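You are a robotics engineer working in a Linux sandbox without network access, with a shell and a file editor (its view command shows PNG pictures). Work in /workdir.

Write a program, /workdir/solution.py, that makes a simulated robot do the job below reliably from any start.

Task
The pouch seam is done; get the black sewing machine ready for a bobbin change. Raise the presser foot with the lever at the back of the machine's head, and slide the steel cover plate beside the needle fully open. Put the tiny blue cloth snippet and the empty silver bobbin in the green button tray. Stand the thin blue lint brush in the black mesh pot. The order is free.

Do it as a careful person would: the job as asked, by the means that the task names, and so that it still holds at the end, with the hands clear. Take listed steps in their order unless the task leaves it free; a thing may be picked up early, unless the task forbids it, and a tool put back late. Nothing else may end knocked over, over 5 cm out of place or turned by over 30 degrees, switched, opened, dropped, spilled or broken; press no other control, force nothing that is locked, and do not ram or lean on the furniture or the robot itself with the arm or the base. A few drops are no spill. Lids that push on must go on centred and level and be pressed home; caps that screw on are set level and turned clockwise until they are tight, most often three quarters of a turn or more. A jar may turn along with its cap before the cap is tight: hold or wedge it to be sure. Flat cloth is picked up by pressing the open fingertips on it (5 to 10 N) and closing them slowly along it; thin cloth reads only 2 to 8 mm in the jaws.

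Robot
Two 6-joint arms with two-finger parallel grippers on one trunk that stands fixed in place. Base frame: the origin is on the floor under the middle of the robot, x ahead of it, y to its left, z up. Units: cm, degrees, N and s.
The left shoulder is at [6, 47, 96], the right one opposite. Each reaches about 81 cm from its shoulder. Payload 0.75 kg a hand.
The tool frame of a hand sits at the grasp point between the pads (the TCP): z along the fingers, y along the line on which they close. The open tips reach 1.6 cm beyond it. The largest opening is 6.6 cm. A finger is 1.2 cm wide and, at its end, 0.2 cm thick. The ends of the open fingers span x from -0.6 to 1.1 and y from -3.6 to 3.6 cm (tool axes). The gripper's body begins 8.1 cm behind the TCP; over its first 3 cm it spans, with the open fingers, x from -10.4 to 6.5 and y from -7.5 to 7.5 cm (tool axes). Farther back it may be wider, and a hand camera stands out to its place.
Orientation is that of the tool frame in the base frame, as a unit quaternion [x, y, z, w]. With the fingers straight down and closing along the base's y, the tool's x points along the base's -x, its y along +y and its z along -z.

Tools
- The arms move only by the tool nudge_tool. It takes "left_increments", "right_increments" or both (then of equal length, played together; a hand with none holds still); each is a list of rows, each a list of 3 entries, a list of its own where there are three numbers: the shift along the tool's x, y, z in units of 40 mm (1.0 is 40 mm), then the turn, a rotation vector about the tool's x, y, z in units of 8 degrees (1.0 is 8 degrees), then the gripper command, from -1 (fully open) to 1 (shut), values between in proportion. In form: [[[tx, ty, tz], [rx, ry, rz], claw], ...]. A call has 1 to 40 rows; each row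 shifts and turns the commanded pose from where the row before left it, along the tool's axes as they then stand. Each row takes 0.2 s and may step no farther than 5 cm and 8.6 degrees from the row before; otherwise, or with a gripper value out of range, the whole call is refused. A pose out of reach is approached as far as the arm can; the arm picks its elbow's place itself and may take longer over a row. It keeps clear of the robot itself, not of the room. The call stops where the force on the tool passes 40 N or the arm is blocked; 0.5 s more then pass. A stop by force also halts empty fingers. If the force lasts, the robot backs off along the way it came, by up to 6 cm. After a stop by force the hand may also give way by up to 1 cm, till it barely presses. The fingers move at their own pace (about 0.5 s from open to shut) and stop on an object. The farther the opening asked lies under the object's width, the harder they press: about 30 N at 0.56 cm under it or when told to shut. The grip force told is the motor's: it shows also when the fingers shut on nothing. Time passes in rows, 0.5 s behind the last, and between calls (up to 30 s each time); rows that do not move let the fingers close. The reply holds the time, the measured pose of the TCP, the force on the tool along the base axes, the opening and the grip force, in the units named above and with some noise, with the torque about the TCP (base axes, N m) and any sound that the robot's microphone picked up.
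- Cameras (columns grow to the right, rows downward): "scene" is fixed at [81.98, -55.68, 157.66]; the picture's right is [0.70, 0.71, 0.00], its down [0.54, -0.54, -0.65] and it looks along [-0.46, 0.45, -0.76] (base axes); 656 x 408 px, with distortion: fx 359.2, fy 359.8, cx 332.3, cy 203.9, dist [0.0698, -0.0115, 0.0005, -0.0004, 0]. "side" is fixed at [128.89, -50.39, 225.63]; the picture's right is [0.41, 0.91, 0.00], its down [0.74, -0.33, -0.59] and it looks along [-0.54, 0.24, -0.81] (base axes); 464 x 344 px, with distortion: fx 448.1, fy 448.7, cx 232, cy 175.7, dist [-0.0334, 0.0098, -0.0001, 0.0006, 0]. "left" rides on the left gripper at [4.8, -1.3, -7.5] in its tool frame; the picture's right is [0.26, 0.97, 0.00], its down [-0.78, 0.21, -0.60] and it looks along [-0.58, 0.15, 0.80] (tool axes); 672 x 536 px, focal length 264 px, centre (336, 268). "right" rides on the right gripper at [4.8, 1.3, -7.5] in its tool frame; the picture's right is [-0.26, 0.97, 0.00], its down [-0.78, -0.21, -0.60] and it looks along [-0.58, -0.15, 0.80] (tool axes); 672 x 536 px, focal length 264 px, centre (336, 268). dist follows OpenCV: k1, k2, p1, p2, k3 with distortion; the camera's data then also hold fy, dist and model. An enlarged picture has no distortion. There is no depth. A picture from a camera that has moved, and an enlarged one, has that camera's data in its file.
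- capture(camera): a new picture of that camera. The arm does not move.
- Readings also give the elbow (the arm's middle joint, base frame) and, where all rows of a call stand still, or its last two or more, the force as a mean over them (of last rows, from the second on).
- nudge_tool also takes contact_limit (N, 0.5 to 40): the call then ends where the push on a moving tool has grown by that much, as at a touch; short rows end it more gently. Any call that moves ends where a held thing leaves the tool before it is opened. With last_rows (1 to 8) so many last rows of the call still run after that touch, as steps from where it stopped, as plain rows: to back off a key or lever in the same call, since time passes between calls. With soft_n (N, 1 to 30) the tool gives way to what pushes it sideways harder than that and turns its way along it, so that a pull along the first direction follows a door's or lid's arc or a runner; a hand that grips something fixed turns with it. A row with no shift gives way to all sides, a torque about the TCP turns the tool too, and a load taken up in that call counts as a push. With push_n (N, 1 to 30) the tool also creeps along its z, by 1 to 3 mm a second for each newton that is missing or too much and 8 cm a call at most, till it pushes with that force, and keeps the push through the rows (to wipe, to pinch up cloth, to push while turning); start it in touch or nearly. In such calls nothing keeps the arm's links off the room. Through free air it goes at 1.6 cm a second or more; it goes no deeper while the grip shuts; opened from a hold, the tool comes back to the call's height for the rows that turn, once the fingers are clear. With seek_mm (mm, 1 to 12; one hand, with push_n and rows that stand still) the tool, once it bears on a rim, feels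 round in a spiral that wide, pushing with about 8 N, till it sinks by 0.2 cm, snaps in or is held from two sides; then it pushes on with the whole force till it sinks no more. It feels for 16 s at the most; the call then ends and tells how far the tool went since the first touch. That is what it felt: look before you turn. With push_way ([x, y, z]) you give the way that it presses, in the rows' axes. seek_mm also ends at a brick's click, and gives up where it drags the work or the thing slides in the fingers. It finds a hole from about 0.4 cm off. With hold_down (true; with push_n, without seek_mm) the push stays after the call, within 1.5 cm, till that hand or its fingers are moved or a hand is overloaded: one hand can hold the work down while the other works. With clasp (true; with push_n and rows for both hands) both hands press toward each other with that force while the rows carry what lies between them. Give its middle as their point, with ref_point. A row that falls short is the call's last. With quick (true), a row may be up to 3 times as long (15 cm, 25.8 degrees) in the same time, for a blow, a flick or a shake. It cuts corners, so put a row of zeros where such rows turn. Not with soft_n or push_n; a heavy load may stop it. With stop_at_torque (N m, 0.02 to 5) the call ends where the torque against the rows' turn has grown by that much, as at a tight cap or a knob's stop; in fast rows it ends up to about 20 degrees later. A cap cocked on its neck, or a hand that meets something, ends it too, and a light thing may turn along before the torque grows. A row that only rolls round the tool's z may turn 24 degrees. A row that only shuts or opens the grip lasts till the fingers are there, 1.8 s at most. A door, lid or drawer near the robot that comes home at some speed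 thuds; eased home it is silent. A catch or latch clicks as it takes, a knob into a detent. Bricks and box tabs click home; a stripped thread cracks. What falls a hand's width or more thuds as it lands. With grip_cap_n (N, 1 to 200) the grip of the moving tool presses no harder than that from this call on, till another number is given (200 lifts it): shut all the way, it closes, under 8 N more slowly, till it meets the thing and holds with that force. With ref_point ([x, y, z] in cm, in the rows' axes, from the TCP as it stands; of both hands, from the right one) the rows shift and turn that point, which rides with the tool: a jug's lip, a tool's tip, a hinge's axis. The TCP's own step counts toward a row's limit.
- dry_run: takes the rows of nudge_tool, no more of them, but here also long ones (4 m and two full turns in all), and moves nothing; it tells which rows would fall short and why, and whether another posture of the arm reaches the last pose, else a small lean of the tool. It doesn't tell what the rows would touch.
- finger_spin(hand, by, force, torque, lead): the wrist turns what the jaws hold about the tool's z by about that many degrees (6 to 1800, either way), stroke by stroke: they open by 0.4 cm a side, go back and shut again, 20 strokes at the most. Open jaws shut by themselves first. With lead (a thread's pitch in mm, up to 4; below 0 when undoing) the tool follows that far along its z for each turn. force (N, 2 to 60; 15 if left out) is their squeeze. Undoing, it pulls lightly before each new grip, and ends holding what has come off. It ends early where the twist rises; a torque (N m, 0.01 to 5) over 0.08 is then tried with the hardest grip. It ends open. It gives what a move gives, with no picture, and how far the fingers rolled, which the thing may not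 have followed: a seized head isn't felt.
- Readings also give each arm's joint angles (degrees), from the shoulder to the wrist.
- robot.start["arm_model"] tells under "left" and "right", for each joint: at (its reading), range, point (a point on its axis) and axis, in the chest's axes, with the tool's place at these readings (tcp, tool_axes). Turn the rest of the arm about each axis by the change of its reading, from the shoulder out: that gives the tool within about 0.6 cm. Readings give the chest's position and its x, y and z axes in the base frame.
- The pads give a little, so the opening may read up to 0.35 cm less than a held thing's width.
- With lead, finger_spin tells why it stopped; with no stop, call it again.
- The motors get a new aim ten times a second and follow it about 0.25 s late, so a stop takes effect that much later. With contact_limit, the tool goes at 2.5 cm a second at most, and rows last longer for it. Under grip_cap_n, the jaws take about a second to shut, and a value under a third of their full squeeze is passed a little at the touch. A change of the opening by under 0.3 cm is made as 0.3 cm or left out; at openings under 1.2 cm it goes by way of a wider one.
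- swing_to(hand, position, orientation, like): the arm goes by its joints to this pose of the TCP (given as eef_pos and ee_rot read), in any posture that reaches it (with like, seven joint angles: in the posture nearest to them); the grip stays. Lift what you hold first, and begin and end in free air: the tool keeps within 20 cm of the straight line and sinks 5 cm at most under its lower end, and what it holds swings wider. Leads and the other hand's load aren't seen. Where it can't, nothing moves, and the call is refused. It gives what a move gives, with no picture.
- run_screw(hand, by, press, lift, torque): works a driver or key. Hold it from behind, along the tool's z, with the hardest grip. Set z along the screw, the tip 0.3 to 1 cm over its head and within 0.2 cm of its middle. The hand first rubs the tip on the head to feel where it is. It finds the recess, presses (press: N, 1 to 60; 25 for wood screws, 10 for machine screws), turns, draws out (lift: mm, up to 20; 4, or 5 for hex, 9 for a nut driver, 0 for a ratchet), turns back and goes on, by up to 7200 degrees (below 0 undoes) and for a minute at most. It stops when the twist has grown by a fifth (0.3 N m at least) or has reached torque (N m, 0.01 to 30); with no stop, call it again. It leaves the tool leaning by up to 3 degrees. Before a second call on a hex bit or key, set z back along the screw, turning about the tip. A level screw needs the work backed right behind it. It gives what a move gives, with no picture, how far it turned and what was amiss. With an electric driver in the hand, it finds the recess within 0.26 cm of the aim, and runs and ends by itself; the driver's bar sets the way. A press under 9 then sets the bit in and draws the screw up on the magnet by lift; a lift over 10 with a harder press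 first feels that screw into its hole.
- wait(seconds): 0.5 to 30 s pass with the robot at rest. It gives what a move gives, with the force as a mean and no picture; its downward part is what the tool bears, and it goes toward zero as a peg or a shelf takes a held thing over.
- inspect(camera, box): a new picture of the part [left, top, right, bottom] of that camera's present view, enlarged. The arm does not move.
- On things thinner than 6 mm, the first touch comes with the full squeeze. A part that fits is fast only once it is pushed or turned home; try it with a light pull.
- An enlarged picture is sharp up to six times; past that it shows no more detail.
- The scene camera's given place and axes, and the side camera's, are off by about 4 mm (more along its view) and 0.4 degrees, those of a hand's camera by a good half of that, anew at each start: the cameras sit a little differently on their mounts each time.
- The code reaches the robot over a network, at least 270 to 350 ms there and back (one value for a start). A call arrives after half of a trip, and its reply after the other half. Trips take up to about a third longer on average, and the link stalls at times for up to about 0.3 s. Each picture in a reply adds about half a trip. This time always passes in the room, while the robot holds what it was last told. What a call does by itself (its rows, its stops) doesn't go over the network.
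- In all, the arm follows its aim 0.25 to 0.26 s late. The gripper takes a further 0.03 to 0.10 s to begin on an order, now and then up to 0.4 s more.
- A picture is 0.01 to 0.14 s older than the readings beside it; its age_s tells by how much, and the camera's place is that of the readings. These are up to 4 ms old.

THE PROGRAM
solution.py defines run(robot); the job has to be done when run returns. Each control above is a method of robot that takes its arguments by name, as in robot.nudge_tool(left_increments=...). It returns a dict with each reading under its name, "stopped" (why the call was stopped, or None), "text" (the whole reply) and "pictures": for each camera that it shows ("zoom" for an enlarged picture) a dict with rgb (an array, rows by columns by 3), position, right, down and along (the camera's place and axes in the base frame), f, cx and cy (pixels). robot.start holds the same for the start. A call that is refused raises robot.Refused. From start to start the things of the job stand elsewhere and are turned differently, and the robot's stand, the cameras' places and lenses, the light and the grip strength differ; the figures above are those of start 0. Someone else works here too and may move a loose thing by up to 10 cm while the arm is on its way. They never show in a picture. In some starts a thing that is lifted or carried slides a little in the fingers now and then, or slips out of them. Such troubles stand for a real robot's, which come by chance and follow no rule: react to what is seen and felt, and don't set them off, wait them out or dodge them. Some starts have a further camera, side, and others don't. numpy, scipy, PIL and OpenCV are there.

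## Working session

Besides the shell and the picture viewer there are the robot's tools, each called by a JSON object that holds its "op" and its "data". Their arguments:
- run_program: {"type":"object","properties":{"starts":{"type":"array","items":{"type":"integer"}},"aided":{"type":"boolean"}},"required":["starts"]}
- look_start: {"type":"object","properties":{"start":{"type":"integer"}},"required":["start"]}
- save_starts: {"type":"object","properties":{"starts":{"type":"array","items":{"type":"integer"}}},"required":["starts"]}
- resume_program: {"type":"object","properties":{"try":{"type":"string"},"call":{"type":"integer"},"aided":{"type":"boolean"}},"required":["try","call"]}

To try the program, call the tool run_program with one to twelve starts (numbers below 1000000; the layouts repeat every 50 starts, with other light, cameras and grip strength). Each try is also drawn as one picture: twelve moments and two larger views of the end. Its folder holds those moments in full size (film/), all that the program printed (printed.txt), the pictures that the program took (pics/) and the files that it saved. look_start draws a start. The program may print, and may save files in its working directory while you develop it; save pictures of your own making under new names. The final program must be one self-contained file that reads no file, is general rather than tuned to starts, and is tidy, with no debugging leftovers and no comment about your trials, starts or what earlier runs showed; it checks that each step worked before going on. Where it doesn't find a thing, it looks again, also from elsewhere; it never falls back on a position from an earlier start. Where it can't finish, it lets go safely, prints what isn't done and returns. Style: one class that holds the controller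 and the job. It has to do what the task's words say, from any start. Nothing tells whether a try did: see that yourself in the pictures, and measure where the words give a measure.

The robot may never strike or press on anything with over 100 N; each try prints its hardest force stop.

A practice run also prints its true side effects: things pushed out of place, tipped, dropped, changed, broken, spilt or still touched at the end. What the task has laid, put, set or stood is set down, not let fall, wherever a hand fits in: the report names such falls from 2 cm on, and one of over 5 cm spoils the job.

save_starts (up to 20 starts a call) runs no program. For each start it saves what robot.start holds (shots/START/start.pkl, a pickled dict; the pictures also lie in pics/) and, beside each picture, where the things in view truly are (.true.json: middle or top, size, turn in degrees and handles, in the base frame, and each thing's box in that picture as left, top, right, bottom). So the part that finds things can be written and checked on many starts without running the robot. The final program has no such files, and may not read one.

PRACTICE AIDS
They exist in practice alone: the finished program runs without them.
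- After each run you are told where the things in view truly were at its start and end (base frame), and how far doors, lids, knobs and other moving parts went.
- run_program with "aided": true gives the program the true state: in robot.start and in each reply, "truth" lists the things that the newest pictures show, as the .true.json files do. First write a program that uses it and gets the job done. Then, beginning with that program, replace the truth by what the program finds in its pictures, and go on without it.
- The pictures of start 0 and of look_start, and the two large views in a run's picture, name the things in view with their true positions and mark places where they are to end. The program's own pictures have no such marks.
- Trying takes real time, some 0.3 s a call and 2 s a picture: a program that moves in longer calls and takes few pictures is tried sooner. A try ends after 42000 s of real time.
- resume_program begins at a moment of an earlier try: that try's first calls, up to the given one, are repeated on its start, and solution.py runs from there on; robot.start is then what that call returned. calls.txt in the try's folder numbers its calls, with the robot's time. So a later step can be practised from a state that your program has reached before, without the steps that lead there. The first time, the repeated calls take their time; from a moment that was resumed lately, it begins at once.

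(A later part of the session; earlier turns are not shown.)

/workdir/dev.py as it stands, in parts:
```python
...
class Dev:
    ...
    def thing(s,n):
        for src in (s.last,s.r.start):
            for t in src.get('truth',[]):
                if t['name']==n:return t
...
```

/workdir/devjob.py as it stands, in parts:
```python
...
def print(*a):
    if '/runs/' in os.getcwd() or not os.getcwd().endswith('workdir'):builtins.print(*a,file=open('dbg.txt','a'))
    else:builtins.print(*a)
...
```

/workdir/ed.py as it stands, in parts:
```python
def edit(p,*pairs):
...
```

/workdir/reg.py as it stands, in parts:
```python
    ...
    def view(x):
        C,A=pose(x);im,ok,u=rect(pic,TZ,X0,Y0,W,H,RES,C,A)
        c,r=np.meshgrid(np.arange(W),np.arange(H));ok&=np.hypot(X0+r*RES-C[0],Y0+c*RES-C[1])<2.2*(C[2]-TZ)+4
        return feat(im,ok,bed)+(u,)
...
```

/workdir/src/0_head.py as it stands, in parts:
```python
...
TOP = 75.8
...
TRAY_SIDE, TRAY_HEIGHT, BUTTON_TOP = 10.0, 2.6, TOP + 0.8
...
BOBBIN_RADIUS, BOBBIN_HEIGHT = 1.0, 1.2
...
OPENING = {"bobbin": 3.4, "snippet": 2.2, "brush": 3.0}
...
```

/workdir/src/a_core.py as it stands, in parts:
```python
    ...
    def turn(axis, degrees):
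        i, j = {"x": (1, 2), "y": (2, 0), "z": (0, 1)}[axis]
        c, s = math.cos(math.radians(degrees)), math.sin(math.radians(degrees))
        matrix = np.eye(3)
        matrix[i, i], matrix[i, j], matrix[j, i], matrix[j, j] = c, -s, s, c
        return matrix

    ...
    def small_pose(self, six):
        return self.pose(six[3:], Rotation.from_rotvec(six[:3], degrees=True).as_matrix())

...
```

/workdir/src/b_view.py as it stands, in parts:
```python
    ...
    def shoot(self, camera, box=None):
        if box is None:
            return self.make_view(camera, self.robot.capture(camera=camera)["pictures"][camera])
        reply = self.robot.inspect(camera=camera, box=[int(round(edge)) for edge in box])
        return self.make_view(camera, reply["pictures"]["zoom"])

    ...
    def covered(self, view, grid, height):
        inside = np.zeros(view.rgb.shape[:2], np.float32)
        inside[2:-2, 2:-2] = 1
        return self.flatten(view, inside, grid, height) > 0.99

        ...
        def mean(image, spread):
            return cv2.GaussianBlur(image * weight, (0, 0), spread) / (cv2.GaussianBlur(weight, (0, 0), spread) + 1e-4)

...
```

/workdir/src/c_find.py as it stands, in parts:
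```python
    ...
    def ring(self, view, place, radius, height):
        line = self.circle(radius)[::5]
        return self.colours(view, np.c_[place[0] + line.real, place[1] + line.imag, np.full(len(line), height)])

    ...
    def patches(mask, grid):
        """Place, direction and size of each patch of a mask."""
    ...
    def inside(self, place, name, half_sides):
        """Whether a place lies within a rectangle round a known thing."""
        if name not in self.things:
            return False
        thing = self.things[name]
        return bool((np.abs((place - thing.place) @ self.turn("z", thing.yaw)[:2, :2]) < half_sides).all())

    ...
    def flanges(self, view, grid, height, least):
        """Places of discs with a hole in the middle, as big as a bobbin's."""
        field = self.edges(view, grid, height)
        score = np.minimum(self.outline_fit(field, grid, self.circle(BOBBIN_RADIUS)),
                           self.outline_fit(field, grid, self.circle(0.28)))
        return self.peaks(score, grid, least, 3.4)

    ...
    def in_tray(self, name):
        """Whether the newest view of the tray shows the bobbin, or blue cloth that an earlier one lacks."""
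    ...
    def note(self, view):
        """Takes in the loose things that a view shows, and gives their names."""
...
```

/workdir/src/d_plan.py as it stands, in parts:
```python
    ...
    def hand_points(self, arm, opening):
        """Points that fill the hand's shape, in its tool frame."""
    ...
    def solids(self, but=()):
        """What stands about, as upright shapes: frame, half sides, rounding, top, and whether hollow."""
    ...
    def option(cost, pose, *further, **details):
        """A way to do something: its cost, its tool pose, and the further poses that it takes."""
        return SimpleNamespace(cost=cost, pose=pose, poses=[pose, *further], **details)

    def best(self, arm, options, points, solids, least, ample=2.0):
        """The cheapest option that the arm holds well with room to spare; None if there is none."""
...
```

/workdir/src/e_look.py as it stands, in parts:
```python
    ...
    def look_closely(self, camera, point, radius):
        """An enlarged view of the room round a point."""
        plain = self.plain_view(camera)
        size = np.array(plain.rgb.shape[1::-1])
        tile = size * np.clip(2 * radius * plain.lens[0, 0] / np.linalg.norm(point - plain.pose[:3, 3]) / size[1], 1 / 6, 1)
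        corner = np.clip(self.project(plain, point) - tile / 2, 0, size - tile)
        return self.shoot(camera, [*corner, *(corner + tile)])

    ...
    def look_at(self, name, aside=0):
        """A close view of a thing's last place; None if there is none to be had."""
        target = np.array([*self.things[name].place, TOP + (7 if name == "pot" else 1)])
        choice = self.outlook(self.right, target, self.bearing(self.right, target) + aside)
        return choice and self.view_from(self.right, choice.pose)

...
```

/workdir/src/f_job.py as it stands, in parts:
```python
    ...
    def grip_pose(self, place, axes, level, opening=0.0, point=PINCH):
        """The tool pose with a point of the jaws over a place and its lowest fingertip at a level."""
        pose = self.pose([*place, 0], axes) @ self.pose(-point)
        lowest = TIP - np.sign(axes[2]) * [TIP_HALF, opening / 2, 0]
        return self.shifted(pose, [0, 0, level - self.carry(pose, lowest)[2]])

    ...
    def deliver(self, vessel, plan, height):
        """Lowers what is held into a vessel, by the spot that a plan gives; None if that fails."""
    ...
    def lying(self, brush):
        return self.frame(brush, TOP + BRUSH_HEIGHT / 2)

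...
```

```bash
cd /workdir; sed -n 800,1160p final.py
```

```text
        if view is None:
            return set()
        front = self.things["machine"].place[1] + 9
        grid, seen = self.make_grid(WORK_AREA[0], [WORK_AREA[1, 0], front], 0.1), set()

        def record(name, thing):
            if thing is None:
                return
            thing.view, known = view, self.things.get(name)
            distant = view.read is not None and np.linalg.norm(view.pose[:3, 3] - [*thing.place, TOP]) > 38
            clear = name != "tray" or (thing.score > CLEAR_FIT and not distant)
            same = known is not None and np.linalg.norm(thing.place - known.place) < 1.2
            if known is None or (clear and (view.read is not None or not same)):
                self.things[name] = thing
            if known is None or clear or same:
                seen.add(name)

        record("tray", self.see_tray(view, grid))
        record("pot", self.see_pot(view, grid))
        if self.held is not None:
            return seen
        record("brush", self.see_brush(view, grid))
        record("snippet", self.see_snippet(view, grid))
        bobbins = self.see_bobbins(view, grid)
        for bobbin in bobbins:
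            if (bobbin.thread or 0) > 0.2:
                record("wound bobbin", bobbin)
                if self.inside(bobbin.place, "bobbin", 1.3):
                    del self.things["bobbin"]
        empty = [bobbin for bobbin in bobbins
                 if (bobbin.thread or 0) <= 0.2 and not self.inside(bobbin.place, "wound bobbin", 1.3)]
        if not empty and "bobbin" in self.tray_before:
            record("bobbin", self.see_tipped_bobbin(view, grid))
        record("bobbin", min(empty, default=None, key=lambda bobbin: (
            not self.inside(bobbin.place, "bobbin", 1.3), bobbin.thread is None)))
        return seen

    # ------------------------------------------------------------ planning

    def hand_points(self, arm, opening):
        """Points that fill the hand's shape, in its tool frame."""
        half, cube = opening / 2, arm.mount[1, 3]
        parts = [((-8.1, -3.4, 3.4, -7.8, 7.8), (-12, -3.4, 3.4, -7.8, 7.8)),
                 ((-12, -3.6, 3.6, -3.6, 3.6), (-23, -3.6, 3.6, -3.6, 3.6)),
                 ((-8, -10.6, -5, -2.6, 2.6), (-14.5, -10.6, -5, -2.6, 2.6)),
                 ((-7.1, 4.2, 6, cube - 1, cube + 1), (-9, 4.2, 6.6, cube - 1, cube + 1))]
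        for side in (1, -1):
            cuts = [(z, low, high, side * half, side * (half + thick))
                    for z, low, high, thick in ((1.6, -0.45, 0.9, 0.25), (-4, -2.5, 2.9, 2.6), (-8, -3, 3, 4))]
            parts += zip(cuts, cuts[1:])
        points = []
        for front, back in parts:
            for z, x0, x1, y0, y1 in np.linspace(front, back, 8 if front[0] > 0 else 4):
                spacing = 1.0 if z > -8.5 else 2.4
                points += itertools.product(np.linspace(x0, x1, 2 + int((x1 - x0) / spacing)),
                                            np.linspace(y0, y1, 2 + int(abs(y1 - y0) / spacing)), [z])
        return np.array(points)

    def solids(self, but=()):
        """What stands about, as upright shapes: frame, half sides, rounding, top, and whether hollow."""
        solids = [(np.eye(4), (20, 62), 0, 83.5, False), (self.pose([0, -82, 0]), (200, 20), 0, 300, False)]
        for name, thing in self.things.items():
            if name not in but:
                shapes = SHAPES["filled pot" if name == "pot" and self.pot_filled else name]
                solids += [(self.frame(thing) @ self.pose([*middle, 0]), *shape) for middle, *shape in shapes]
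        return solids

    def clearance(self, pose, points, solids):
        """The least distance of a hand's points from the solids and, but for the fingertips, from the table."""
        places = self.carry(pose, points)
        least = places[points[:, 2] < -2, 2].min(initial=np.inf) - TOP
        for frame, half, rounding, top, hollow in solids:
            beyond = np.abs((places[:, :2] - frame[:2, 3]) @ frame[:2, :2]) - half
            aside = np.hypot(*np.maximum(beyond, 0).T) + np.minimum(beyond.max(axis=1), 0) - rounding
            if hollow:
                aside = np.abs(aside + 0.15) - 0.15
            above = places[:, 2] - top
            gaps = np.hypot(np.maximum(aside, 0), np.maximum(above, 0)) + np.minimum(np.maximum(aside, above), 0)
            least = min(least, gaps.min())
        return least

    def strain(self, arm, *poses):
        """How awkward these poses are for the arm; endless if one can't be held well."""
        worst = 0.0
        for pose in poses:
            span = np.linalg.norm(pose[:3, 3] - arm.palm * pose[:3, 2] - arm.shoulder)
            if not 21 < span < self.longest_span:
                return math.inf
            joints = self.motor_joints(arm, pose)
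            room = np.minimum(joints - arm.limits[:, 0], arm.limits[:, 1] - joints).min()
            if min(room - 5, joints[4] - 16, 140 - abs(joints[3])) < 0:
                return math.inf
            worst = max(worst, max(0, span - 53) ** 2 / 16 + max(0, 1 - room / 20) + max(0, 2 - joints[4] / 15)
                        + (joints[3] / 140) ** 2 / 2 + (joints[5] / 175) ** 2 / 4)
        return worst

    @staticmethod
    def option(cost, pose, *further, **details):
        """A way to do something: its cost, its tool pose, and the further poses that it takes."""
        return SimpleNamespace(cost=cost, pose=pose, poses=[pose, *further], **details)

    def best(self, arm, options, points, solids, least, ample=2.0):
        """The cheapest option that the arm holds well with room to spare; None if there is none."""
        for option in options:
            option.cost += self.strain(arm, *option.poses, self.shifted(option.pose, [0, 0, 3]))
        choice, lowest = None, math.inf
        for option in sorted(options, key=lambda option: option.cost):
            if option.cost >= lowest:
                break
            option.room = min(self.clearance(pose, points, solids) for pose in option.poses)
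            option.cost += 2.5 * max(0, ample - option.room) ** 2
            if option.room >= least and option.cost < lowest:
                choice, lowest = option, option.cost
        return choice

    def crossing(self, arm, start, goal):
        """Poses from one to another, evenly in the joints and in height."""
        first, last = self.motor_joints(arm, start), self.motor_joints(arm, goal)
        count = 1 + int(max(np.abs(last - first).max() / 6, np.linalg.norm(goal[:3, 3] - start[:3, 3]) / 2))
        path = []
        for share in np.linspace(0, 1, count + 1):
            pose = self.true_pose(arm, self.links(arm, first + share * (last - first))[2])
            pose[2, 3] = start[2, 3] + share * (goal[2, 3] - start[2, 3])
            path.append(pose)
        return path[:-1] + [goal]

    def route(self, arm, start, goal, points, solids):
        """The lowest way up, across and down that keeps well clear of everything."""
        def raised(pose):
            lifts = [self.shifted(pose, [0, 0, lift]) for lift in (0, 1.5, 3, 5, 8, 12, 17, 24)]
            return [lifted for lifted in lifts if self.clearance(lifted, points, solids) > 2]

        def within(pose):
            return np.linalg.norm(pose[:3, 3] - arm.palm * pose[:3, 2] - arm.shoulder) < self.longest_span + 1

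        ends = [(first, last) for first in filter(within, raised(start)) for last in filter(within, raised(goal))]
        for first, last in sorted(ends, key=lambda pair: pair[0][2, 3] + pair[1][2, 3] + abs(pair[0][2, 3] - pair[1][2, 3]) / 4):
            path = self.crossing(arm, first, last)
            if all(within(pose) and self.clearance(pose, points, solids) > 1.8 for pose in path):
                return path
        return None

    def outline(self, arm, opening):
        """Points of a hand and of what it holds."""
        points = self.hand_points(arm, opening)
        return points if self.held is None or arm is self.left else np.r_[points, self.held.points]

    def travel(self, arm, goal):
        """Brings the hand to a pose by a way that keeps clear of everything; False if it didn't get there."""
        points, start = self.outline(arm, max(arm.opening, self.width(arm))), self.where(arm)
        solids = [solid for solid in self.solids() + [(np.eye(4), (200, 200), 0, TOP, False)]
                  if self.clearance(self.shifted(start, [0, 0, 40]), points, [solid]) > 2]
        paths = [self.route(arm, start, goal, points, solids)]
        if paths[0] is None:
            way = self.stance(*WAYPOINT[arm.name])
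            paths = [self.route(arm, *leg, points, solids) for leg in ((start, way), (way, goal))]
        if any(path is None for path in paths):
            return False
        for path in paths:
            if not (self.settle(arm, path[0], within=0.5, step=2.0, tries=3)
                    and self.glide(arm, *path[1:], step=3.5 if self.held is None else 2.0)):
                return False
        arrived = self.settle(arm, goal, within=0.5, step=1.5, tries=3)
        arm.excess[:] = 0
        return arrived

    def stance(self, place, *angles):
        return self.pose(place, self.pointing(*angles))

    def bearing(self, arm, place):
        return self.heading(np.subtract(place[:2], arm.shoulder[:2]))

    # ------------------------------------------------------ looking around

    def park(self, arm):
        """Takes a hand out of the way, and out of the scene camera's view."""
        stances = [self.stance(*WAYPOINT[arm.name]), self.stance(*PARKED[arm.name])]
        for _ in range(3):
            if self.distance(arm, stances[1]) < 4:
                break
            if "machine" not in self.things or self.travel(arm, stances[0]):
                self.swing(arm, *stances)
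            else:
                self.settle(arm, self.where(arm) @ self.pose([0, 0, -4]), within=0.8)

    def take_turn(self, arm):
        """Leaves the room over the table to one arm."""
        self.park(self.left if arm is self.right else self.right)

    def look_closely(self, camera, point, radius):
        """An enlarged view of the room round a point."""
        plain = self.plain_view(camera)
        size = np.array(plain.rgb.shape[1::-1])
        tile = size * np.clip(2 * radius * plain.lens[0, 0] / np.linalg.norm(point - plain.pose[:3, 3]) / size[1], 1 / 6, 1)
        corner = np.clip(self.project(plain, point) - tile / 2, 0, size - tile)
        return self.shoot(camera, [*corner, *(corner + tile)])

    def hand_view(self, arm):
        view = self.shoot(arm.name)
        self.locate(view)
        return view

    def survey(self, shift):
        """Maps the table, and finds the true places of the hands, the machine and the loose things."""
        views = [self.overview()]
        self.map_detail, self.map_valid = self.grain(views[0], self.grid)
        for arm in (self.left, self.right):
            self.swing(arm, self.stance(*WAYPOINT[arm.name]))
            for stance in OUTLOOKS[arm.name]:
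                self.swing(arm, self.shifted(self.stance(*stance), shift))
                views.append(self.hand_view(arm))
            self.park(arm)
        for view in views[1:]:
            view.pose = self.camera_pose(self.arms[view.camera], view.read)
        machine = self.see_machine(views)
        if machine is None or min(len(arm.fixes) for arm in self.arms.values()) < 3:
            return False
        self.things["machine"] = machine
        self.note(views[0])
        return True

    def outlook(self, arm, target, heading):
        """The best pose from which a hand sees a point from close by, looking about this way."""
        options = [self.option((swerve / 50) ** 2 + abs(lean - 15) / 30 + (far - 15) / 6,
                               self.stance(target, heading + swerve, lean) @ self.pose([-1, 0, -far]), arm=arm)
                   for swerve in range(-75, 76, 25) for lean in (15, 25, 35, 45) for far in (15, 21)]
        sight = np.linspace(arm.mount[:3, 3], [1, 0, 9], 12)
        return self.best(arm, options, np.r_[self.outline(arm, FULL_OPENING), sight], self.solids(), 2.0)

    def view_from(self, arm, pose):
        """A hand's view from a pose; None if it can't get there."""
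        self.take_turn(arm)
        if self.held is None:
            arm.opening = FULL_OPENING
        return self.hand_view(arm) if self.travel(arm, pose) else None

    def look_at(self, name, aside=0):
        """A close view of a thing's last place; None if there is none to be had."""
        target = np.array([*self.things[name].place, TOP + (7 if name == "pot" else 1)])
        choice = self.outlook(self.right, target, self.bearing(self.right, target) + aside)
        return choice and self.view_from(self.right, choice.pose)

    def overview(self):
        """The scene camera's view of the table, with both hands out of its way."""
        self.park(self.left)
        self.park(self.right)
        return self.mosaic("scene")

    def search(self, name):
        """Looks over the whole table until a thing turns up."""
        return name in self.note(self.overview()) or any(
            name in self.note(self.view_from(self.right, self.stance(*stance))) for stance in SWEEP)

    def find(self, name):
        """A thing as it lies now, from close by or else from two searches; None if it is nowhere to be seen."""
        for aside in (0, 50, -50, 0, 50):
            known = self.things.get(name)
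            close = known is not None and name in self.note(self.look_at(name, aside))
            if aside > 0 and not close:
                continue
            if not (close or self.search(name)):
                return None
            if known is not None and (close or aside < 0) and np.linalg.norm(self.things[name].place - known.place) < 4:
                return self.things[name]
        return None

    def has_moved(self, name):
        """Whether a thing has left its place or another has come near; None if the cameras don't show it."""
        before = {known: thing.place for known, thing in self.things.items()}
        seen = self.note(self.look_closely("scene", np.array([*before[name], TOP + 3]), 18)) | self.note(self.shoot("right"))
        if name not in self.things or np.linalg.norm(self.things[name].place - before[name]) > 1.2:
            return True
        for known, thing in self.things.items():
            if np.linalg.norm(thing.place - before.get(known, thing.place)) > 2.5 and self.inside(thing.place, name, 18):
                return True
        return False if name in seen else None

    # --------------------------------------------------------- the machine

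    def at_machine(self, place, axes, point):
        """The tool pose that puts a point of the hand at a place of the machine."""
        return self.frame(self.things["machine"]) @ self.pose(place, axes) @ self.pose(-point)

    def lever_pose(self, angle):
        paddle = LEVER_PIVOT + self.turn("y", angle) @ (LEVER_PADDLE - LEVER_PIVOT)
        return self.at_machine(paddle, self.pointing(0, 55), PAD)

    def lever_angle(self):
        """The lever's angle, if its paddle is between the left pads."""
        pads = self.carry(np.linalg.inv(self.frame(self.things["machine"])) @ self.where(self.left), PAD)
        now, down = pads - LEVER_PIVOT, LEVER_PADDLE - LEVER_PIVOT
        return self.heading([-now[2], -now[0]]) - self.heading([-down[2], -down[0]])

    def pinch_lever(self, angle):
        """Closes the left fingers where the paddle is at this angle; True if it is there."""
        arm, grip = self.left, self.lever_pose(angle)
        self.settle(arm, grip @ self.pose([0, 0, -4]), within=0.3)
        self.settle(arm, grip)
        return 0.8 < self.jaws(arm, 0) < 1.5

    def leave_lever(self):
        self.ease_off(self.left)
        self.jaws(self.left, 3.0)
        self.glide(self.left, self.where(self.left) @ self.pose([0, 0, -4.5]))

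    def swing_lever(self):
        """Draws the pinched paddle along its arc until it meets its stop."""
        for _ in range(18):
            angle = self.lever_angle()
            step = 12 if angle < LEVER_SWING - 22 else 5
            self.glide(self.left, self.lever_pose(angle + step / 2), self.lever_pose(angle + step), step=0.5)
            stalled = angle > LEVER_SWING - 8 and self.lever_angle() < angle + 2
            pressed = self.lever_angle() > LEVER_SWING - 3 and np.linalg.norm(self.reading["left_force"]) > 30
            if stalled or pressed or self.width(self.left) < 0.4:
                break

    def raise_foot(self):
        arm = self.left
        self.take_turn(arm)
        arm.opening = 3.0
        if not self.travel(arm, self.lever_pose(40) @ self.pose([0, 0, -7])):
            return False
        for angle in (0, 0, 25, 50):
            if self.pinch_lever(angle):
                self.swing_lever()
                self.leave_lever()
                if self.pinch_lever(LEVER_SWING):
                    self.leave_lever()
                    return True
            self.leave_lever()
        return False

    def plate_travel(self):
        """How far the cover plate stands open; None if no hand can see it."""
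        target = self.carry(self.frame(self.things["machine"]), [0, -2.5, BED_TOP])
        for heading in (40, 90, 0):
            choices = [self.outlook(arm, target, heading) for arm in self.arms.values()]
            choice = min(filter(None, choices), key=lambda choice: choice.cost, default=None)
            view = choice and self.view_from(choice.arm, choice.pose)
            travel = view and self.see_plate(view)
            if travel is not None:
                return travel
        return None

    def plate_touch(self, arm, along, like=None):
        """The best pose with a shut fingertip on the plate's track, turned little against another."""
        options = []
        for angles in itertools.product(range(-10, 111, 10), range(10, 46, 5), range(-180, 180, 15)):
            axes = self.pointing(*angles)
            cost = angles[1] / 90 if like is None else 2 * np.sum((axes - like[:3, :3]) ** 2)
            if cost < 2:
                corner = TIP - [TIP_HALF * np.sign(axes[2, 0]), 0, 0]
                options.append(self.option(cost, self.at_machine([0.6, along, BED_TOP], axes, corner)))
        return self.best(arm, options, self.hand_points(arm, 0), self.solids(), 0.5, 2.5)

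    def plate_stroke(self, travel):
        """With which arm and between which poses to draw the plate out, or part of the way where room is short."""
        start, rest = min(-1.6, 1.6 - travel), PLATE_TRAVEL - travel + 1.0
        strokes = []
        for arm in self.arms.values():
            first = self.plate_touch(arm, start)
```

```bash
cd /workdir; sed -n 1160,1545p final.py
```

```text
            first = self.plate_touch(arm, start)
            for length, cost in ((rest, 0), (min(rest, 3.4), 2)):
                last = first and self.plate_touch(arm, start - length, first.pose)
                if last is not None:
                    strokes.append(self.option(cost + first.cost + last.cost, first.pose, last.pose, arm=arm, length=length))
        return min(strokes, key=lambda stroke: stroke.cost, default=None)

    def press_down(self, arm, force):
        return {"push_n": force, "push_way": (-self.read_pose(arm)[2, :3]).tolist()}

    def draw_plate(self, stroke, force):
        """Presses the shut fingertips on the plate and draws them along its track."""
        arm, (first, last) = stroke.arm, stroke.poses
        self.take_turn(arm)
        arm.opening = 0
        if not self.travel(arm, self.shifted(self.between(first, last, 2.5 / stroke.length), [0, 0, 3.5])):
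            return
        if self.settle(arm, self.shifted(first, [0, 0, 1.0]), within=0.2):
            self.settle(arm, self.shifted(first, [0, 0, 0.1]), within=0.15, tries=2)
            self.jaws(arm, *[0] * 6, **self.press_down(arm, force))
            for share in (0.3, 0.6, 0.9, 1, 1, 1):
                goal = self.between(first, last, share)
                goal[2, 3] = self.where(arm)[2, 3]
                if self.distance(arm, goal) > 0.3:
                    self.glide(arm, goal, step=0.3, **self.press_down(arm, force))
            self.glide(arm, self.shifted(self.where(arm), [0, -0.5, 1.0]), step=0.4)
        self.settle(arm, self.shifted(self.where(arm), [0, 0, 3]), within=0.6)

    def open_plate(self):
        travel, force = 0.0, 12
        for _ in range(6):
            stroke = self.plate_stroke(travel)
            if stroke is None:
                break
            self.draw_plate(stroke, force)
            before, travel = travel, self.plate_travel()
            if travel is None:
                break
            if travel > PLATE_TRAVEL - 0.25:
                return True
            if travel < before + stroke.length - 1:
                force = min(force + 6, 28)
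        return False

    # ------------------------------------------------- taking and carrying

    def grip_pose(self, place, axes, level, opening=0.0, point=PINCH):
        """The tool pose with a point of the jaws over a place and its lowest fingertip at a level."""
        pose = self.pose([*place, 0], axes) @ self.pose(-point)
        lowest = TIP - np.sign(axes[2]) * [TIP_HALF, opening / 2, 0]
        return self.shifted(pose, [0, 0, level - self.carry(pose, lowest)[2]])

    def best_grip(self, name, options, least=-0.1):
        """The best of these grips; those like one that has missed count as worse."""
        for option in options:
            option.cost += sum(np.all(np.less(self.gap(option.pose, pose), (2, 12))) for pose in self.missed)
        return self.best(self.right, options, self.hand_points(self.right, OPENING[name]), self.solids(but=[name]), least, 1.5)

    def holds(self, name):
        low, high = HELD_WIDTH[name]
        return low < self.width(self.right) < high

    def has_lost(self):
        """Whether what was held is surely gone; thin cloth may still hang in jaws that read as shut."""
        return self.held.name != "snippet" and not self.holds(self.held.name)

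    def lower_to(self, pose):
        """Brings the right hand straight down to a pose; False if something is in the way."""
        return (self.settle(self.right, self.shifted(pose, [0, 0, 1.5]), within=0.15)
                and self.settle(self.right, pose, within=0.15, tries=3))

    @staticmethod
    def cloth_point(axes):
        """The point of the fingertips to set on cloth: their middle, or nearer their low corners if they lean."""
        return TIP - [np.clip(2 * axes[2, 0], -0.5, 0.5), 0, 0]

    def cloth_miss(self):
        """The level shift that would bring the pressed fingertips onto the cloth that shows between them."""
        view, pose = self.shoot("right"), self.where(self.right)
        point = self.carry(pose, self.cloth_point(pose))
        point[2] = self.carry(pose, TIP)[2] - TIP_HALF * abs(pose[2, 0]) + 0.1
        across, steps = np.cross(pose[:3, 1], [0, 0, 1]), np.linspace(-1.2, 1.2, 49)
        pixels = self.project(view, [[point + step * across + along * pose[:3, 1] for step in steps]
                                     for along in np.linspace(-0.7, 0.7, 8)])
        blue = cv2.remap(self.blueness(view.rgb).astype(np.float32), pixels.astype(np.float32), None, cv2.INTER_LINEAR)
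        return across * (blue * steps).sum() / max(blue.sum(), 20)

    def pinch_cloth(self):
        """Presses the fingertips on the snippet, anew if they came down on its edge, and draws them together."""
        arm = self.right
        for tries_left in (2, 1, 0):
            self.jaws(arm, *[arm.opening] * 5, **self.press_down(arm, 5))
            miss = self.cloth_miss()
            if np.linalg.norm(miss) < max(0.22, 0.55 - abs(self.where(arm)[2, 0])) or not tries_left:
                break
            pose = self.shifted(self.where(arm), miss - [0, 0, 0.05])
            self.settle(arm, self.shifted(self.where(arm), [0, 0, 4]), within=0.8)
            self.lower_to(pose)
        self.jaws(arm, *np.linspace(arm.opening, 0, 8), 0, 0, 0, grip_cap_n=CLOTH_SQUEEZE, **self.press_down(arm, 5))

    def pick(self, name, grip, points):
        """Takes a thing and lifts it; False if it has been moved meanwhile or doesn't come along."""
        arm, place = self.right, self.things[name].place
        arm.opening = OPENING[name]
        for height in (POT_HEIGHT + 2, 4):
            arrived = self.travel(arm, self.shifted(grip.pose, [0, 0, height]))
            if self.has_moved(name):
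                return False
        pose = self.shifted(grip.pose, [*(self.things[name].place - place), 0])
        self.missed.append(pose)
        if not (arrived and self.lower_to(pose)):
            self.ease_off(arm)
            self.settle(arm, self.shifted(self.where(arm), [0, 0, 6]), within=0.8)
            self.note(self.overview())
            return False
        if name == "snippet":
            self.pinch_cloth()
        else:
            self.jaws(arm, 0)
        if self.holds(name):
            self.held = SimpleNamespace(name=name, points=points, origin=pose)
            self.settle(arm, self.shifted(pose, [0, 0, 3]), within=0.8, step=0.6)
        if self.held is None or self.has_lost():
            self.release(name)
            return False
        self.missed.clear()
        del self.things[name]
        return True

    def release(self, name, backward=False):
        """Opens the fingers and draws them away, upward or along their own line."""
        arm, self.held = self.right, None
        self.ease_off(arm)
        if name == "snippet":
            self.jaws(arm, 0, 0, 0, grip_cap_n=CLOTH_SQUEEZE / 2)
            self.jaws(arm, *np.repeat([0.55, 0.9, 1.3], 3))
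        self.jaws(arm, OPENING[name] - 0.4, grip_cap_n=FULL_SQUEEZE)
        here = self.where(arm)
        self.settle(arm, here @ self.pose([0, 0, -RETREAT]) if backward else self.shifted(here, [0, 0, 4]), within=0.8)

    def put_back(self):
        """Sets what is held down where it was taken."""
        arm, held = self.right, self.held
        if not self.has_lost():
            self.travel(arm, self.shifted(held.origin, [0, 0, 3]))
            self.settle(arm, self.shifted(held.origin, [0, 0, 0.2]), within=0.2)
        self.release(held.name)

    def deliver(self, vessel, plan, height):
        """Lowers what is held into a vessel, by the spot that a plan gives; None if that fails."""
        arm, checked = self.right, False
        for _ in range(5):
            spot = plan()
            if spot is None:
                break
            above = self.shifted(spot.pose, [0, 0, height])
            arrived = self.travel(arm, above)
            if self.has_lost():
                break
            moved = self.has_moved(vessel)
            if moved is None and not checked:
                checked = self.find(vessel) is not None
                if not checked:
                    break
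            elif arrived and not moved:
                self.settle(arm, spot.pose, within=0.25, step=1.0, tries=3)
                if self.distance(arm, spot.pose) < 1.6 and not self.has_moved(vessel):
                    return spot
                self.settle(arm, above, within=0.6)
        self.put_back()
        return None

    # ------------------------------------------------------------ the tray

    def tray_spot(self, name, up=None):
        """How to hold the hand to set a thing down in the tray, if it may be with this way in the hand up."""
        arm, tray = self.right, self.things["tray"]
        options = []
        for cell in np.ndindex(5, 5):
            offset = self.turn("z", tray.yaw)[:2, :2] @ (np.array(cell) - 2) * 1.1
            place = tray.place + offset
            colours = np.concatenate([self.ring(tray.view, place, radius, BUTTON_TOP) for radius in (0.5, 1.0)])
            cost = colours.std(axis=0).mean() if name == "bobbin" else 0
            cost += np.sum(offset ** 2) / 12 + 3 * sum(np.linalg.norm(offset - other) < 2.2 for other in self.tray_spots)
            for swerve, lean, drop in itertools.product((0, -20, 20), range(0, 61, 10), (0.4, 1.0, 1.5)):
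                axes = self.pointing(self.bearing(arm, place) + swerve, lean)
                tipping = 0 if up is None else 7 * np.linalg.norm(axes[2] - up)
                options.append(self.option(cost + lean / 45 + 2 * drop + tipping,
                                           self.grip_pose(place, axes, BUTTON_TOP + drop), offset=offset))
        return self.best(arm, options, self.hand_points(arm, 3.0), self.solids(but=[name]), 0.2, 1.5)

    def snippet_grip(self):
        """The grip on the snippet, closing along it if there is room."""
        snippet, options = self.things["snippet"], []
        for turn, lean in itertools.product(range(0, 360, 10), range(-30, 61, 5)):
            axes = self.pointing(snippet.yaw + turn, lean)
            pose = self.grip_pose(snippet.place, axes, TOP + 0.05, point=self.cloth_point(axes))
            askew = abs(math.cos(math.radians(turn)))
            options.append(self.option(abs(lean) / 45 + max(0, abs(lean) - 25) / 8 + 6 * askew, pose))
        return self.best_grip("snippet", options)

    def bobbin_grip(self):
        """The grip on the bobbin, if it may be at the lean that the tray will need."""
        spot, options = self.tray_spot("bobbin"), []
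        for heading, bank, lean in itertools.product(range(0, 360, 15), (0, -12, 12, -22, 22), range(-30, 56, 5)):
            axes = self.turn("z", heading) @ self.turn("x", bank) @ self.pointing(0, lean)
            tipping = 0 if spot is None else 5 * np.linalg.norm(axes[2] - spot.pose[2, :3])
            pose = self.grip_pose(self.things["bobbin"].place, axes, TOP + (0.05 if bank else 0.2), OPENING["bobbin"] - 0.6)
            options.append(self.option(abs(lean) / 90 + abs(bank) / 10 + tipping, pose))
        return self.best_grip("bobbin", options)

    def stow(self, name):
        """Puts the snippet or the bobbin in the tray."""
        points = TIP + np.array(list(itertools.product((-1, 1), (-1, 1), (-0.5, 0.6))))
        for _ in range(7):
            tray = self.find("tray")
            if tray is None:
                return False
            if self.in_tray(name):
                del self.tray_before[name]
                return True
            if self.find(name) is None:
                return any("tray" in self.note(self.look_at("tray", aside)) and self.in_tray(name) for aside in (50, -50))
            grip = self.bobbin_grip() if name == "bobbin" else self.snippet_grip()
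            if grip is None:
                return False
            picked = self.pick(name, grip, points)
            self.tray_before[name] = tray
            if picked:
                spot = self.deliver("tray", partial(self.tray_spot, name, grip.pose[2, :3] if name == "bobbin" else None), 4)
                if spot is not None:
                    self.release(name)
                    self.tray_spots.append(spot.offset)
        return False

    # ------------------------------------------------------------ the brush

    def lying(self, brush):
        return self.frame(brush, TOP + BRUSH_HEIGHT / 2)

    def brush_grip(self, along, lean, roll, skew=0, bank=0):
        """A grip across the brush, with the brush's pose in the hand once the jaws have squared it."""
        spot = self.lying(self.things["brush"]) @ self.pose([along, 0, 0], self.turn("z", skew))
        axes = spot[:3, :3] @ self.turn("x", bank) @ self.pointing(180, lean, roll)
        pose = self.grip_pose(spot[:2, 3], axes, TOP + (0.05 if bank else 0.12), OPENING["brush"] - 0.6)
        return self.option(abs(lean) / 45 + abs(skew) / 15 + abs(bank) / 10, pose,
                           hold=np.linalg.inv(pose) @ spot @ self.pose([-along, 0, 0]), layout=None)

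    def brush_points(self, frame):
        return self.carry(frame, [[along, 0, 0] for along in np.linspace(-BRUSH_LENGTH / 2, BRUSH_LENGTH / 2, 16)])

    def pot_spot(self, hold):
        """How to hold the hand to stand the brush on the pot's floor, bristles up, if it may be with the pot in sight."""
        arm, pot = self.right, self.things["pot"]
        options, sight = [], np.linspace([*pot.place, TOP + POT_HEIGHT / 2], self.plain_view("scene").pose[:3, 3], 60)
        for swerve, tilt in itertools.product(range(-105, 106, 15), (-10, 0, 10, 20)):
            standing = self.turn("z", self.bearing(arm, pot.place) + swerve) @ self.turn("y", -90 - tilt)
            brush = self.pose([*pot.place, POT_FLOOR + 4.6], standing) @ self.pose([BRUSH_LENGTH / 2 - 4.5, 0, 0])
            pose = brush @ np.linalg.inv(hold)
            above = self.shifted(pose, [0, 0, POT_HEIGHT + 2])
            hiding = max(0, 11 - np.linalg.norm(sight - self.carry(above, [0, 0, -12]), axis=1).min())
            options.append(self.option(abs(tilt) / 20 + hiding / 4, pose, above, pose @ self.pose([0, 0, -RETREAT])))
        return self.best(arm, options, self.hand_points(arm, OPENING["brush"]), self.solids(but=["brush"]), 0.8)

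    def standing_holds(self):
        """The ways to hold the brush near its bristles that let it be stood in the pot, each with its cost."""
        holds = []
        for along, lean, roll in itertools.product((4.6, 3.0), range(-10, 51, 10), (0, 180)):
            grip = self.brush_grip(along, lean, roll)
            spot = self.pot_spot(grip.hold)
            if spot is not None:
                holds.append((grip.hold, grip.cost + spot.cost + (4.6 - along) / 3))
        return holds

    def standing_grip(self, brush, holds):
        """The best grip that takes a brush lying thus in one of these holds."""
        options = [self.option(cost, self.lying(brush) @ np.linalg.inv(hold), hold=hold, layout=None) for hold, cost in holds]
        return self.best_grip("brush", options, 0.3)

    def free_layouts(self):
        """Free places on the leaf to lay the brush with its bristles toward the arm, the handiest first."""
        machine, layouts = self.frame(self.things["machine"]), []
        walls = [(frame, half, rounding, math.inf, False) for frame, half, rounding, *_ in self.solids(but=["brush"])]
        for x, y, swerve in itertools.product(range(-12, 13, 3), range(-15, 16, 3), range(-90, 91, 30)):
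            place = self.carry(machine, [*(LEAF_MIDDLE + [x, y]), 0])[:2]
            layout = SimpleNamespace(place=place, yaw=self.bearing(self.right, place) + 180 + swerve)
            points = self.brush_points(self.frame(layout, TOP))
            room = min(self.clearance(np.eye(4), points, walls),
                       (LEAF_HALF - np.abs(self.carry(np.linalg.inv(machine), points)[:, :2] - LEAF_MIDDLE)).min())
            layout.cost = np.linalg.norm(place - self.things["brush"].place) / 12 + abs(swerve) / 90 + max(0, 4 - room)
            if room > 2:
                layouts.append(layout)
        return sorted(layouts, key=lambda layout: layout.cost)

    def turning_grip(self, holds):
        """A grip to lay the brush down again, turned so that it can be taken in one of these holds."""
        grips, others = [], self.solids(but=["brush"])
        for along, *angles in itertools.product((0, -2.5, 2.5, -5, 5), range(-40, 41, 10), (0, 180), (0, -25, 25), (0, -15, 15)):
            grip = self.best_grip("brush", [self.brush_grip(along, *angles)])
            if grip is not None and self.clearance(np.eye(4), self.brush_points(grip.pose @ grip.hold), others) > 0.7:
                grip.cost += abs(along) / 4
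                grips.append(grip)
        grips, turns = sorted(grips, key=lambda grip: grip.cost)[:60], []
        for layout in self.free_layouts():
            then = self.standing_grip(layout, holds)
            lay = then and self.best_grip("brush", [
                self.option(grip.cost, self.lying(layout) @ np.linalg.inv(grip.hold), grip=grip) for grip in grips], 0.5)
            if lay is not None:
                turns.append(self.option(lay.cost + then.cost + layout.cost, lay.grip.pose, lay.pose,
                                         hold=lay.grip.hold, layout=layout))
            if len(turns) == 20:
                break
        return min(turns, key=lambda turn: turn.cost, default=None)

    def brush_stands(self):
        """Whether a hand's view and the scene camera's show the brush in the pot."""
        pot = self.find("pot")
        if pot is None or "brush" in self.things:
            return False
        self.park(self.right)
        return self.in_pot([pot.view, self.look_closely("scene", np.array([*pot.place, TOP + 6]), 12)])

    def stand_brush(self):
        for _ in range(7):
            if self.pot_filled and self.brush_stands():
                return True
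            if self.find("pot") is None or self.find("brush") is None:
                return False
            self.pot_filled, holds = False, self.standing_holds()
            grip = self.standing_grip(self.things["brush"], holds) or self.turning_grip(holds)
            if grip is None:
                return False
            if not self.pick("brush", grip, self.brush_points(grip.hold)):
                continue
            if grip.layout is not None:
                self.held.origin = grip.poses[1]
                self.put_back()
                self.things["brush"] = grip.layout
                continue
            if self.deliver("pot", partial(self.pot_spot, grip.hold), POT_HEIGHT + 2) is not None:
                self.release("brush", backward=True)
            self.pot_filled = True
        return False

    # ------------------------------------------------------------- the job

    def strays(self, names):
        """Which of these things lie on the table after all."""
        for name in names:
            self.things.pop(name, None)
        seen = self.note(self.overview())
        return [name for name in names if name in seen and name in self.note(self.look_at(name))]

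    def attempt(self, action, *arguments):
        """What an action gives; None if the robot refuses one of its calls."""
        try:
            return action(*arguments)
        except self.robot.Refused as refusal:
            print("Refused:", refusal)
            return None

    def work(self):
        steps = {"foot": self.raise_foot, "plate": self.open_plate, "snippet": partial(self.stow, "snippet"),
                 "bobbin": partial(self.stow, "bobbin"), "brush": self.stand_brush}
        undone = list(steps)
        surveyed = any(self.attempt(self.survey, shift) for shift in ([0, 0, 0], [2, -3, 3], [-2, 2, 1]))
        for _ in range(3):
            if not (surveyed and undone):
                break
            for name in list(undone):
                if self.attempt(steps[name]):
                    undone.remove(name)
                if self.held is not None:
                    self.attempt(self.put_back)
            undone += self.attempt(self.strays, [name for name in OPENING if name not in undone]) or []
            self.longest_span = STRETCHED_SPAN
        for arm in self.arms.values():
            self.attempt(self.park, arm)
        print("Not done: " + "; ".join(STEPS[name] for name in undone) if undone else "All done.")


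def run(robot):
    BobbinChange(robot).work()
```

```bash
cd /workdir; cat ed.py; python - <<'P'
from ed import edit
import glob,re
for f in sorted(glob.glob('src/*.py')):
    for i,l in enumerate(open(f).read().split('\n')):
        if len(l)>120 and not re.match(r'\s*self\.(debug|say)\(',l): print(f,i+1,len(l),l)
P
```

```text
def edit(p,*pairs):
    p='/workdir/src/'+p;s=open(p).read()
    for a,b in pairs:
        if isinstance(a,tuple):
            i=s.index(a[0]);a=s[i:s.index(a[1],i)] if a[1] else s[i:]
        assert s.count(a)==1,(p,a,s.count(a))
        s=s.replace(a,b)
    open(p,'w').write(s)
src/0_head.py 13 123 STEPS = {"foot": "raise the presser foot", "plate": "slide the cover plate open", "snippet": "put the snippet in the tray",
src/0_head.py 72 123     (34, -32, 0), (46, -36, 10), (50, -22, 30), (34, -16, 20), (34, -6, 60), (48, -8, 45), (44, -20, -50), (44, -28, 100))]
src/b_view.py 216 122             view.pose = self.pose(centre) @ self.small_pose(np.array([0, 0, twist, 0, 0, 0])) @ self.pose(-centre) @ guess
src/c_find.py 8 124         return field / (np.abs(field) + 0.6) * cv2.erode(self.covered(view, grid, height).astype(np.uint8), np.ones((7, 7)))
src/c_find.py 17 122             np.add.at(kernel, (cells.real.astype(int), cells.imag.astype(int)), -np.exp(2j * np.angle(np.gradient(line))))
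src/c_find.py 98 127             (edge[seam] + edge[seam + gap] + edge[seam + gap + length] - 2 * edge[seam + gap:][8:length - 8].max(), gap * cell)
src/c_find.py 214 123             red, _, blue = np.concatenate([self.ring(view, place, radius, TOP + BOBBIN_RADIUS) for radius in (0.2, 0.6)]).T
src/c_find.py 216 124             if (np.abs(red - blue) < 0.3).mean() > 0.2 and not (taken or self.inside(place - [0, 15], "machine", [15, 25])):
src/c_find.py 227 126             places = [place for height in (0.6, 1.2) for place, _ in self.flanges(tray.view, grid, BUTTON_TOP + height, 0.55)]
src/c_find.py 231 127             places = [patch.place for patch in self.patches(blue > cv2.dilate(old, np.ones((7, 7))), grid) if patch.area > 0.2]
src/c_find.py 236 125         disc = np.array([cell for cell in itertools.product(np.arange(-3.6, 3.7, 0.4), repeat=2) if math.hypot(*cell) < 3.7])
src/d_plan.py 101 129         for first, last in sorted(ends, key=lambda pair: pair[0][2, 3] + pair[1][2, 3] + abs(pair[0][2, 3] - pair[1][2, 3]) / 4):
src/e_look.py 23 124         tile = size * np.clip(2 * radius * plain.lens[0, 0] / np.linalg.norm(point - plain.pose[:3, 3]) / size[1], 1 / 6, 1)
src/e_look.py 99 125         seen = self.note(self.look_closely("scene", np.array([*before[name], TOP + 3]), 18)) | self.note(self.shoot("right"))
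src/e_look.py 103 121             if np.linalg.norm(thing.place - before.get(known, thing.place)) > 2.5 and self.inside(thing.place, name, 18):
src/f_job.py 92 125                     strokes.append(self.option(cost + first.cost + last.cost, first.pose, last.pose, arm=arm, length=length))
src/f_job.py 148 127         return self.best(self.right, options, self.hand_points(self.right, OPENING[name]), self.solids(but=[name]), least, 1.5)
src/f_job.py 288 121             cost += np.sum(offset ** 2) / 12 + 3 * sum(np.linalg.norm(offset - other) < 2.2 for other in self.tray_spots)
src/f_job.py 312 124             pose = self.grip_pose(self.things["bobbin"].place, axes, TOP + (0.05 if bank else 0.2), OPENING["bobbin"] - 0.6)
src/f_job.py 327 122                 return any("tray" in self.note(self.look_at("tray", aside)) and self.in_tray(name) for aside in (50, -50))
src/f_job.py 334 125                 spot = self.deliver("tray", partial(self.tray_spot, name, grip.pose[2, :3] if name == "bobbin" else None), 4)
src/f_job.py 357 122         """How to hold the hand to stand the brush on the pot's floor, bristles up, if it may be with the pot in sight."""
src/f_job.py 381 126         options = [self.option(cost, self.lying(brush) @ np.linalg.inv(hold), hold=hold, layout=None) for hold, cost in holds]
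src/f_job.py 402 129         for along, *angles in itertools.product((0, -2.5, 2.5, -5, 5), range(-40, 41, 10), (0, 180), (0, -25, 25), (0, -15, 15)):
src/f_job.py 411 121                 self.option(grip.cost, self.lying(layout) @ np.linalg.inv(grip.hold), grip=grip) for grip in grips], 0.5)
```

```bash
cd /workdir; cp -r src src_032; python - <<'P'
from ed import edit
edit('0_head.py',
('''STEPS = {"foot": "raise the presser foot", "plate": "slide the cover plate open", "snippet": "put the snippet in the tray",
         "bobbin": "put the empty bobbin in the tray", "brush": "stand the lint brush in the pot"}''',
'''STEPS = {"foot": "raise the presser foot", "plate": "slide the cover plate open",
         "snippet": "put the snippet in the tray", "bobbin": "put the empty bobbin in the tray",
         "brush": "stand the lint brush in the pot"}'''),
('''(34, -6, 60), (48, -8, 45), (44, -20, -50), (44, -28, 100))]''','''(34, -6, 60), (48, -8, 45), (44, -20, -50),
    (44, -28, 100))]'''))
edit('b_view.py',
('''            view.pose = self.pose(centre) @ self.small_pose(np.array([0, 0, twist, 0, 0, 0])) @ self.pose(-centre) @ guess''',
'''            view.pose = self.pose(centre, self.turn("z", twist)) @ self.pose(-centre) @ guess'''))
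edit('c_find.py',
('''        return field / (np.abs(field) + 0.6) * cv2.erode(self.covered(view, grid, height).astype(np.uint8), np.ones((7, 7)))''',
'''        inside = cv2.erode(self.covered(view, grid, height).astype(np.uint8), np.ones((7, 7)))
        return field / (np.abs(field) + 0.6) * inside'''),
('''            np.add.at(kernel, (cells.real.astype(int), cells.imag.astype(int)), -np.exp(2j * np.angle(np.gradient(line))))''',
'''            np.add.at(kernel, (cells.real.astype(int), cells.imag.astype(int)),
                      -np.exp(2j * np.angle(np.gradient(line))))'''),
('''            (edge[seam] + edge[seam + gap] + edge[seam + gap + length] - 2 * edge[seam + gap:][8:length - 8].max(), gap * cell)''',
'''            (edge[[seam, seam + gap, seam + gap + length]].sum() - 2 * edge[seam + gap:][8:length - 8].max(), gap * cell)'''),
('''            red, _, blue = np.concatenate([self.ring(view, place, radius, TOP + BOBBIN_RADIUS) for radius in (0.2, 0.6)]).T''',
'''            red, _, blue = np.vstack([self.ring(view, place, radius, TOP + BOBBIN_RADIUS) for radius in (0.2, 0.6)]).T'''),
('''            if (np.abs(red - blue) < 0.3).mean() > 0.2 and not (taken or self.inside(place - [0, 15], "machine", [15, 25])):''',
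'''            at_machine = self.inside(place - [0, 15], "machine", [15, 25])
            if (np.abs(red - blue) < 0.3).mean() > 0.2 and not (taken or at_machine):'''),
('''            places = [place for height in (0.6, 1.2) for place, _ in self.flanges(tray.view, grid, BUTTON_TOP + height, 0.55)]''',
'''            places = [place for height in (0.6, 1.2)
                      for place, _ in self.flanges(tray.view, grid, BUTTON_TOP + height, 0.55)]'''),
('''            places = [patch.place for patch in self.patches(blue > cv2.dilate(old, np.ones((7, 7))), grid) if patch.area > 0.2]''',
'''            new = blue > cv2.dilate(old, np.ones((7, 7)))
            places = [patch.place for patch in self.patches(new, grid) if patch.area > 0.2]'''),
('''        disc = np.array([cell for cell in itertools.product(np.arange(-3.6, 3.7, 0.4), repeat=2) if math.hypot(*cell) < 3.7])''',
'''        square = itertools.product(np.arange(-3.6, 3.7, 0.4), repeat=2)
        disc = np.array([cell for cell in square if math.hypot(*cell) < 3.7])'''))
edit('d_plan.py',
('''        for first, last in sorted(ends, key=lambda pair: pair[0][2, 3] + pair[1][2, 3] + abs(pair[0][2, 3] - pair[1][2, 3]) / 4):''',
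'''        ends.sort(key=lambda pair: pair[0][2, 3] + pair[1][2, 3] + abs(pair[0][2, 3] - pair[1][2, 3]) / 4)
        for first, last in ends:'''))
edit('e_look.py',
('''        tile = size * np.clip(2 * radius * plain.lens[0, 0] / np.linalg.norm(point - plain.pose[:3, 3]) / size[1], 1 / 6, 1)''',
'''        across = 2 * radius * plain.lens[0, 0] / np.linalg.norm(point - plain.pose[:3, 3])
        tile = size * np.clip(across / size[1], 1 / 6, 1)'''),
('''        seen = self.note(self.look_closely("scene", np.array([*before[name], TOP + 3]), 18)) | self.note(self.shoot("right"))''',
'''        seen = self.note(self.look_closely("scene", np.array([*before[name], TOP + 3]), 18))
        seen |= self.note(self.shoot("right"))'''),
('''            if np.linalg.norm(thing.place - before.get(known, thing.place)) > 2.5 and self.inside(thing.place, name, 18):''',
'''            shift = np.linalg.norm(thing.place - before.get(known, thing.place))
            if shift > 2.5 and self.inside(thing.place, name, 18):'''))
edit('f_job.py',
('''                    strokes.append(self.option(cost + first.cost + last.cost, first.pose, last.pose, arm=arm, length=length))''',
'''                    cost += first.cost + last.cost
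                    strokes.append(self.option(cost, first.pose, last.pose, arm=arm, length=length))'''),
('''        return self.best(self.right, options, self.hand_points(self.right, OPENING[name]), self.solids(but=[name]), least, 1.5)''',
'''        points = self.hand_points(self.right, OPENING[name])
        return self.best(self.right, options, points, self.solids(but=[name]), least, 1.5)'''),
('''            cost += np.sum(offset ** 2) / 12 + 3 * sum(np.linalg.norm(offset - other) < 2.2 for other in self.tray_spots)''',
'''            cost += np.sum(offset ** 2) / 12
            cost += 3 * sum(np.linalg.norm(offset - other) < 2.2 for other in self.tray_spots)'''),
('''            pose = self.grip_pose(self.things["bobbin"].place, axes, TOP + (0.05 if bank else 0.2), OPENING["bobbin"] - 0.6)''',
'''            level = TOP + (0.05 if bank else 0.2)
            pose = self.grip_pose(self.things["bobbin"].place, axes, level, OPENING["bobbin"] - 0.6)'''),
('''                return any("tray" in self.note(self.look_at("tray", aside)) and self.in_tray(name) for aside in (50, -50))''',
'''                return any("tray" in self.note(self.look_at("tray", aside)) and self.in_tray(name)
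                           for aside in (50, -50))'''),
('''                spot = self.deliver("tray", partial(self.tray_spot, name, grip.pose[2, :3] if name == "bobbin" else None), 4)''',
'''                up = grip.pose[2, :3] if name == "bobbin" else None
                spot = self.deliver("tray", partial(self.tray_spot, name, up), 4)'''),
('''        """How to hold the hand to stand the brush on the pot's floor, bristles up, if it may be with the pot in sight."""''',
'''        """How to hold the hand to stand the brush on the pot's floor, bristles up, best with the pot left in sight."""'''),
('''        options = [self.option(cost, self.lying(brush) @ np.linalg.inv(hold), hold=hold, layout=None) for hold, cost in holds]''',
'''        options = [self.option(cost, self.lying(brush) @ np.linalg.inv(hold), hold=hold, layout=None)
                   for hold, cost in holds]'''),
('''        for along, *angles in itertools.product((0, -2.5, 2.5, -5, 5), range(-40, 41, 10), (0, 180), (0, -25, 25), (0, -15, 15)):''',
'''        for along, *angles in itertools.product((0, -2.5, 2.5, -5, 5), range(-40, 41, 10), (0, 180), (0, -25, 25),
                                                (0, -15, 15)):'''),
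('''                self.option(grip.cost, self.lying(layout) @ np.linalg.inv(grip.hold), grip=grip) for grip in grips], 0.5)''',
'''                self.option(grip.cost, self.lying(layout) @ np.linalg.inv(grip.hold), grip=grip)
                for grip in grips], 0.5)'''),
('''        return [name for name in names if name in seen and name in self.note(self.look_at(name))]''',
'''        return [name for name in names if name in seen & self.things.keys() and name in self.note(self.look_at(name))]'''))
s=open('src/a_core.py').read()
print(repr(s[-200:])); print(repr(open('src/b_view.py').read()[:100]))
P
```

```text
'he width that they end at."""\n        arm.opening = openings[-1]\n        self.send(arm, [[[0, 0, 0], [0, 0, 0], self.claw(opening)] for opening in openings], **options)\n        return self.width(arm)\n'
'    # ------------------------------------------------------------ pictures\n\n    def stated_pose(sel'
```

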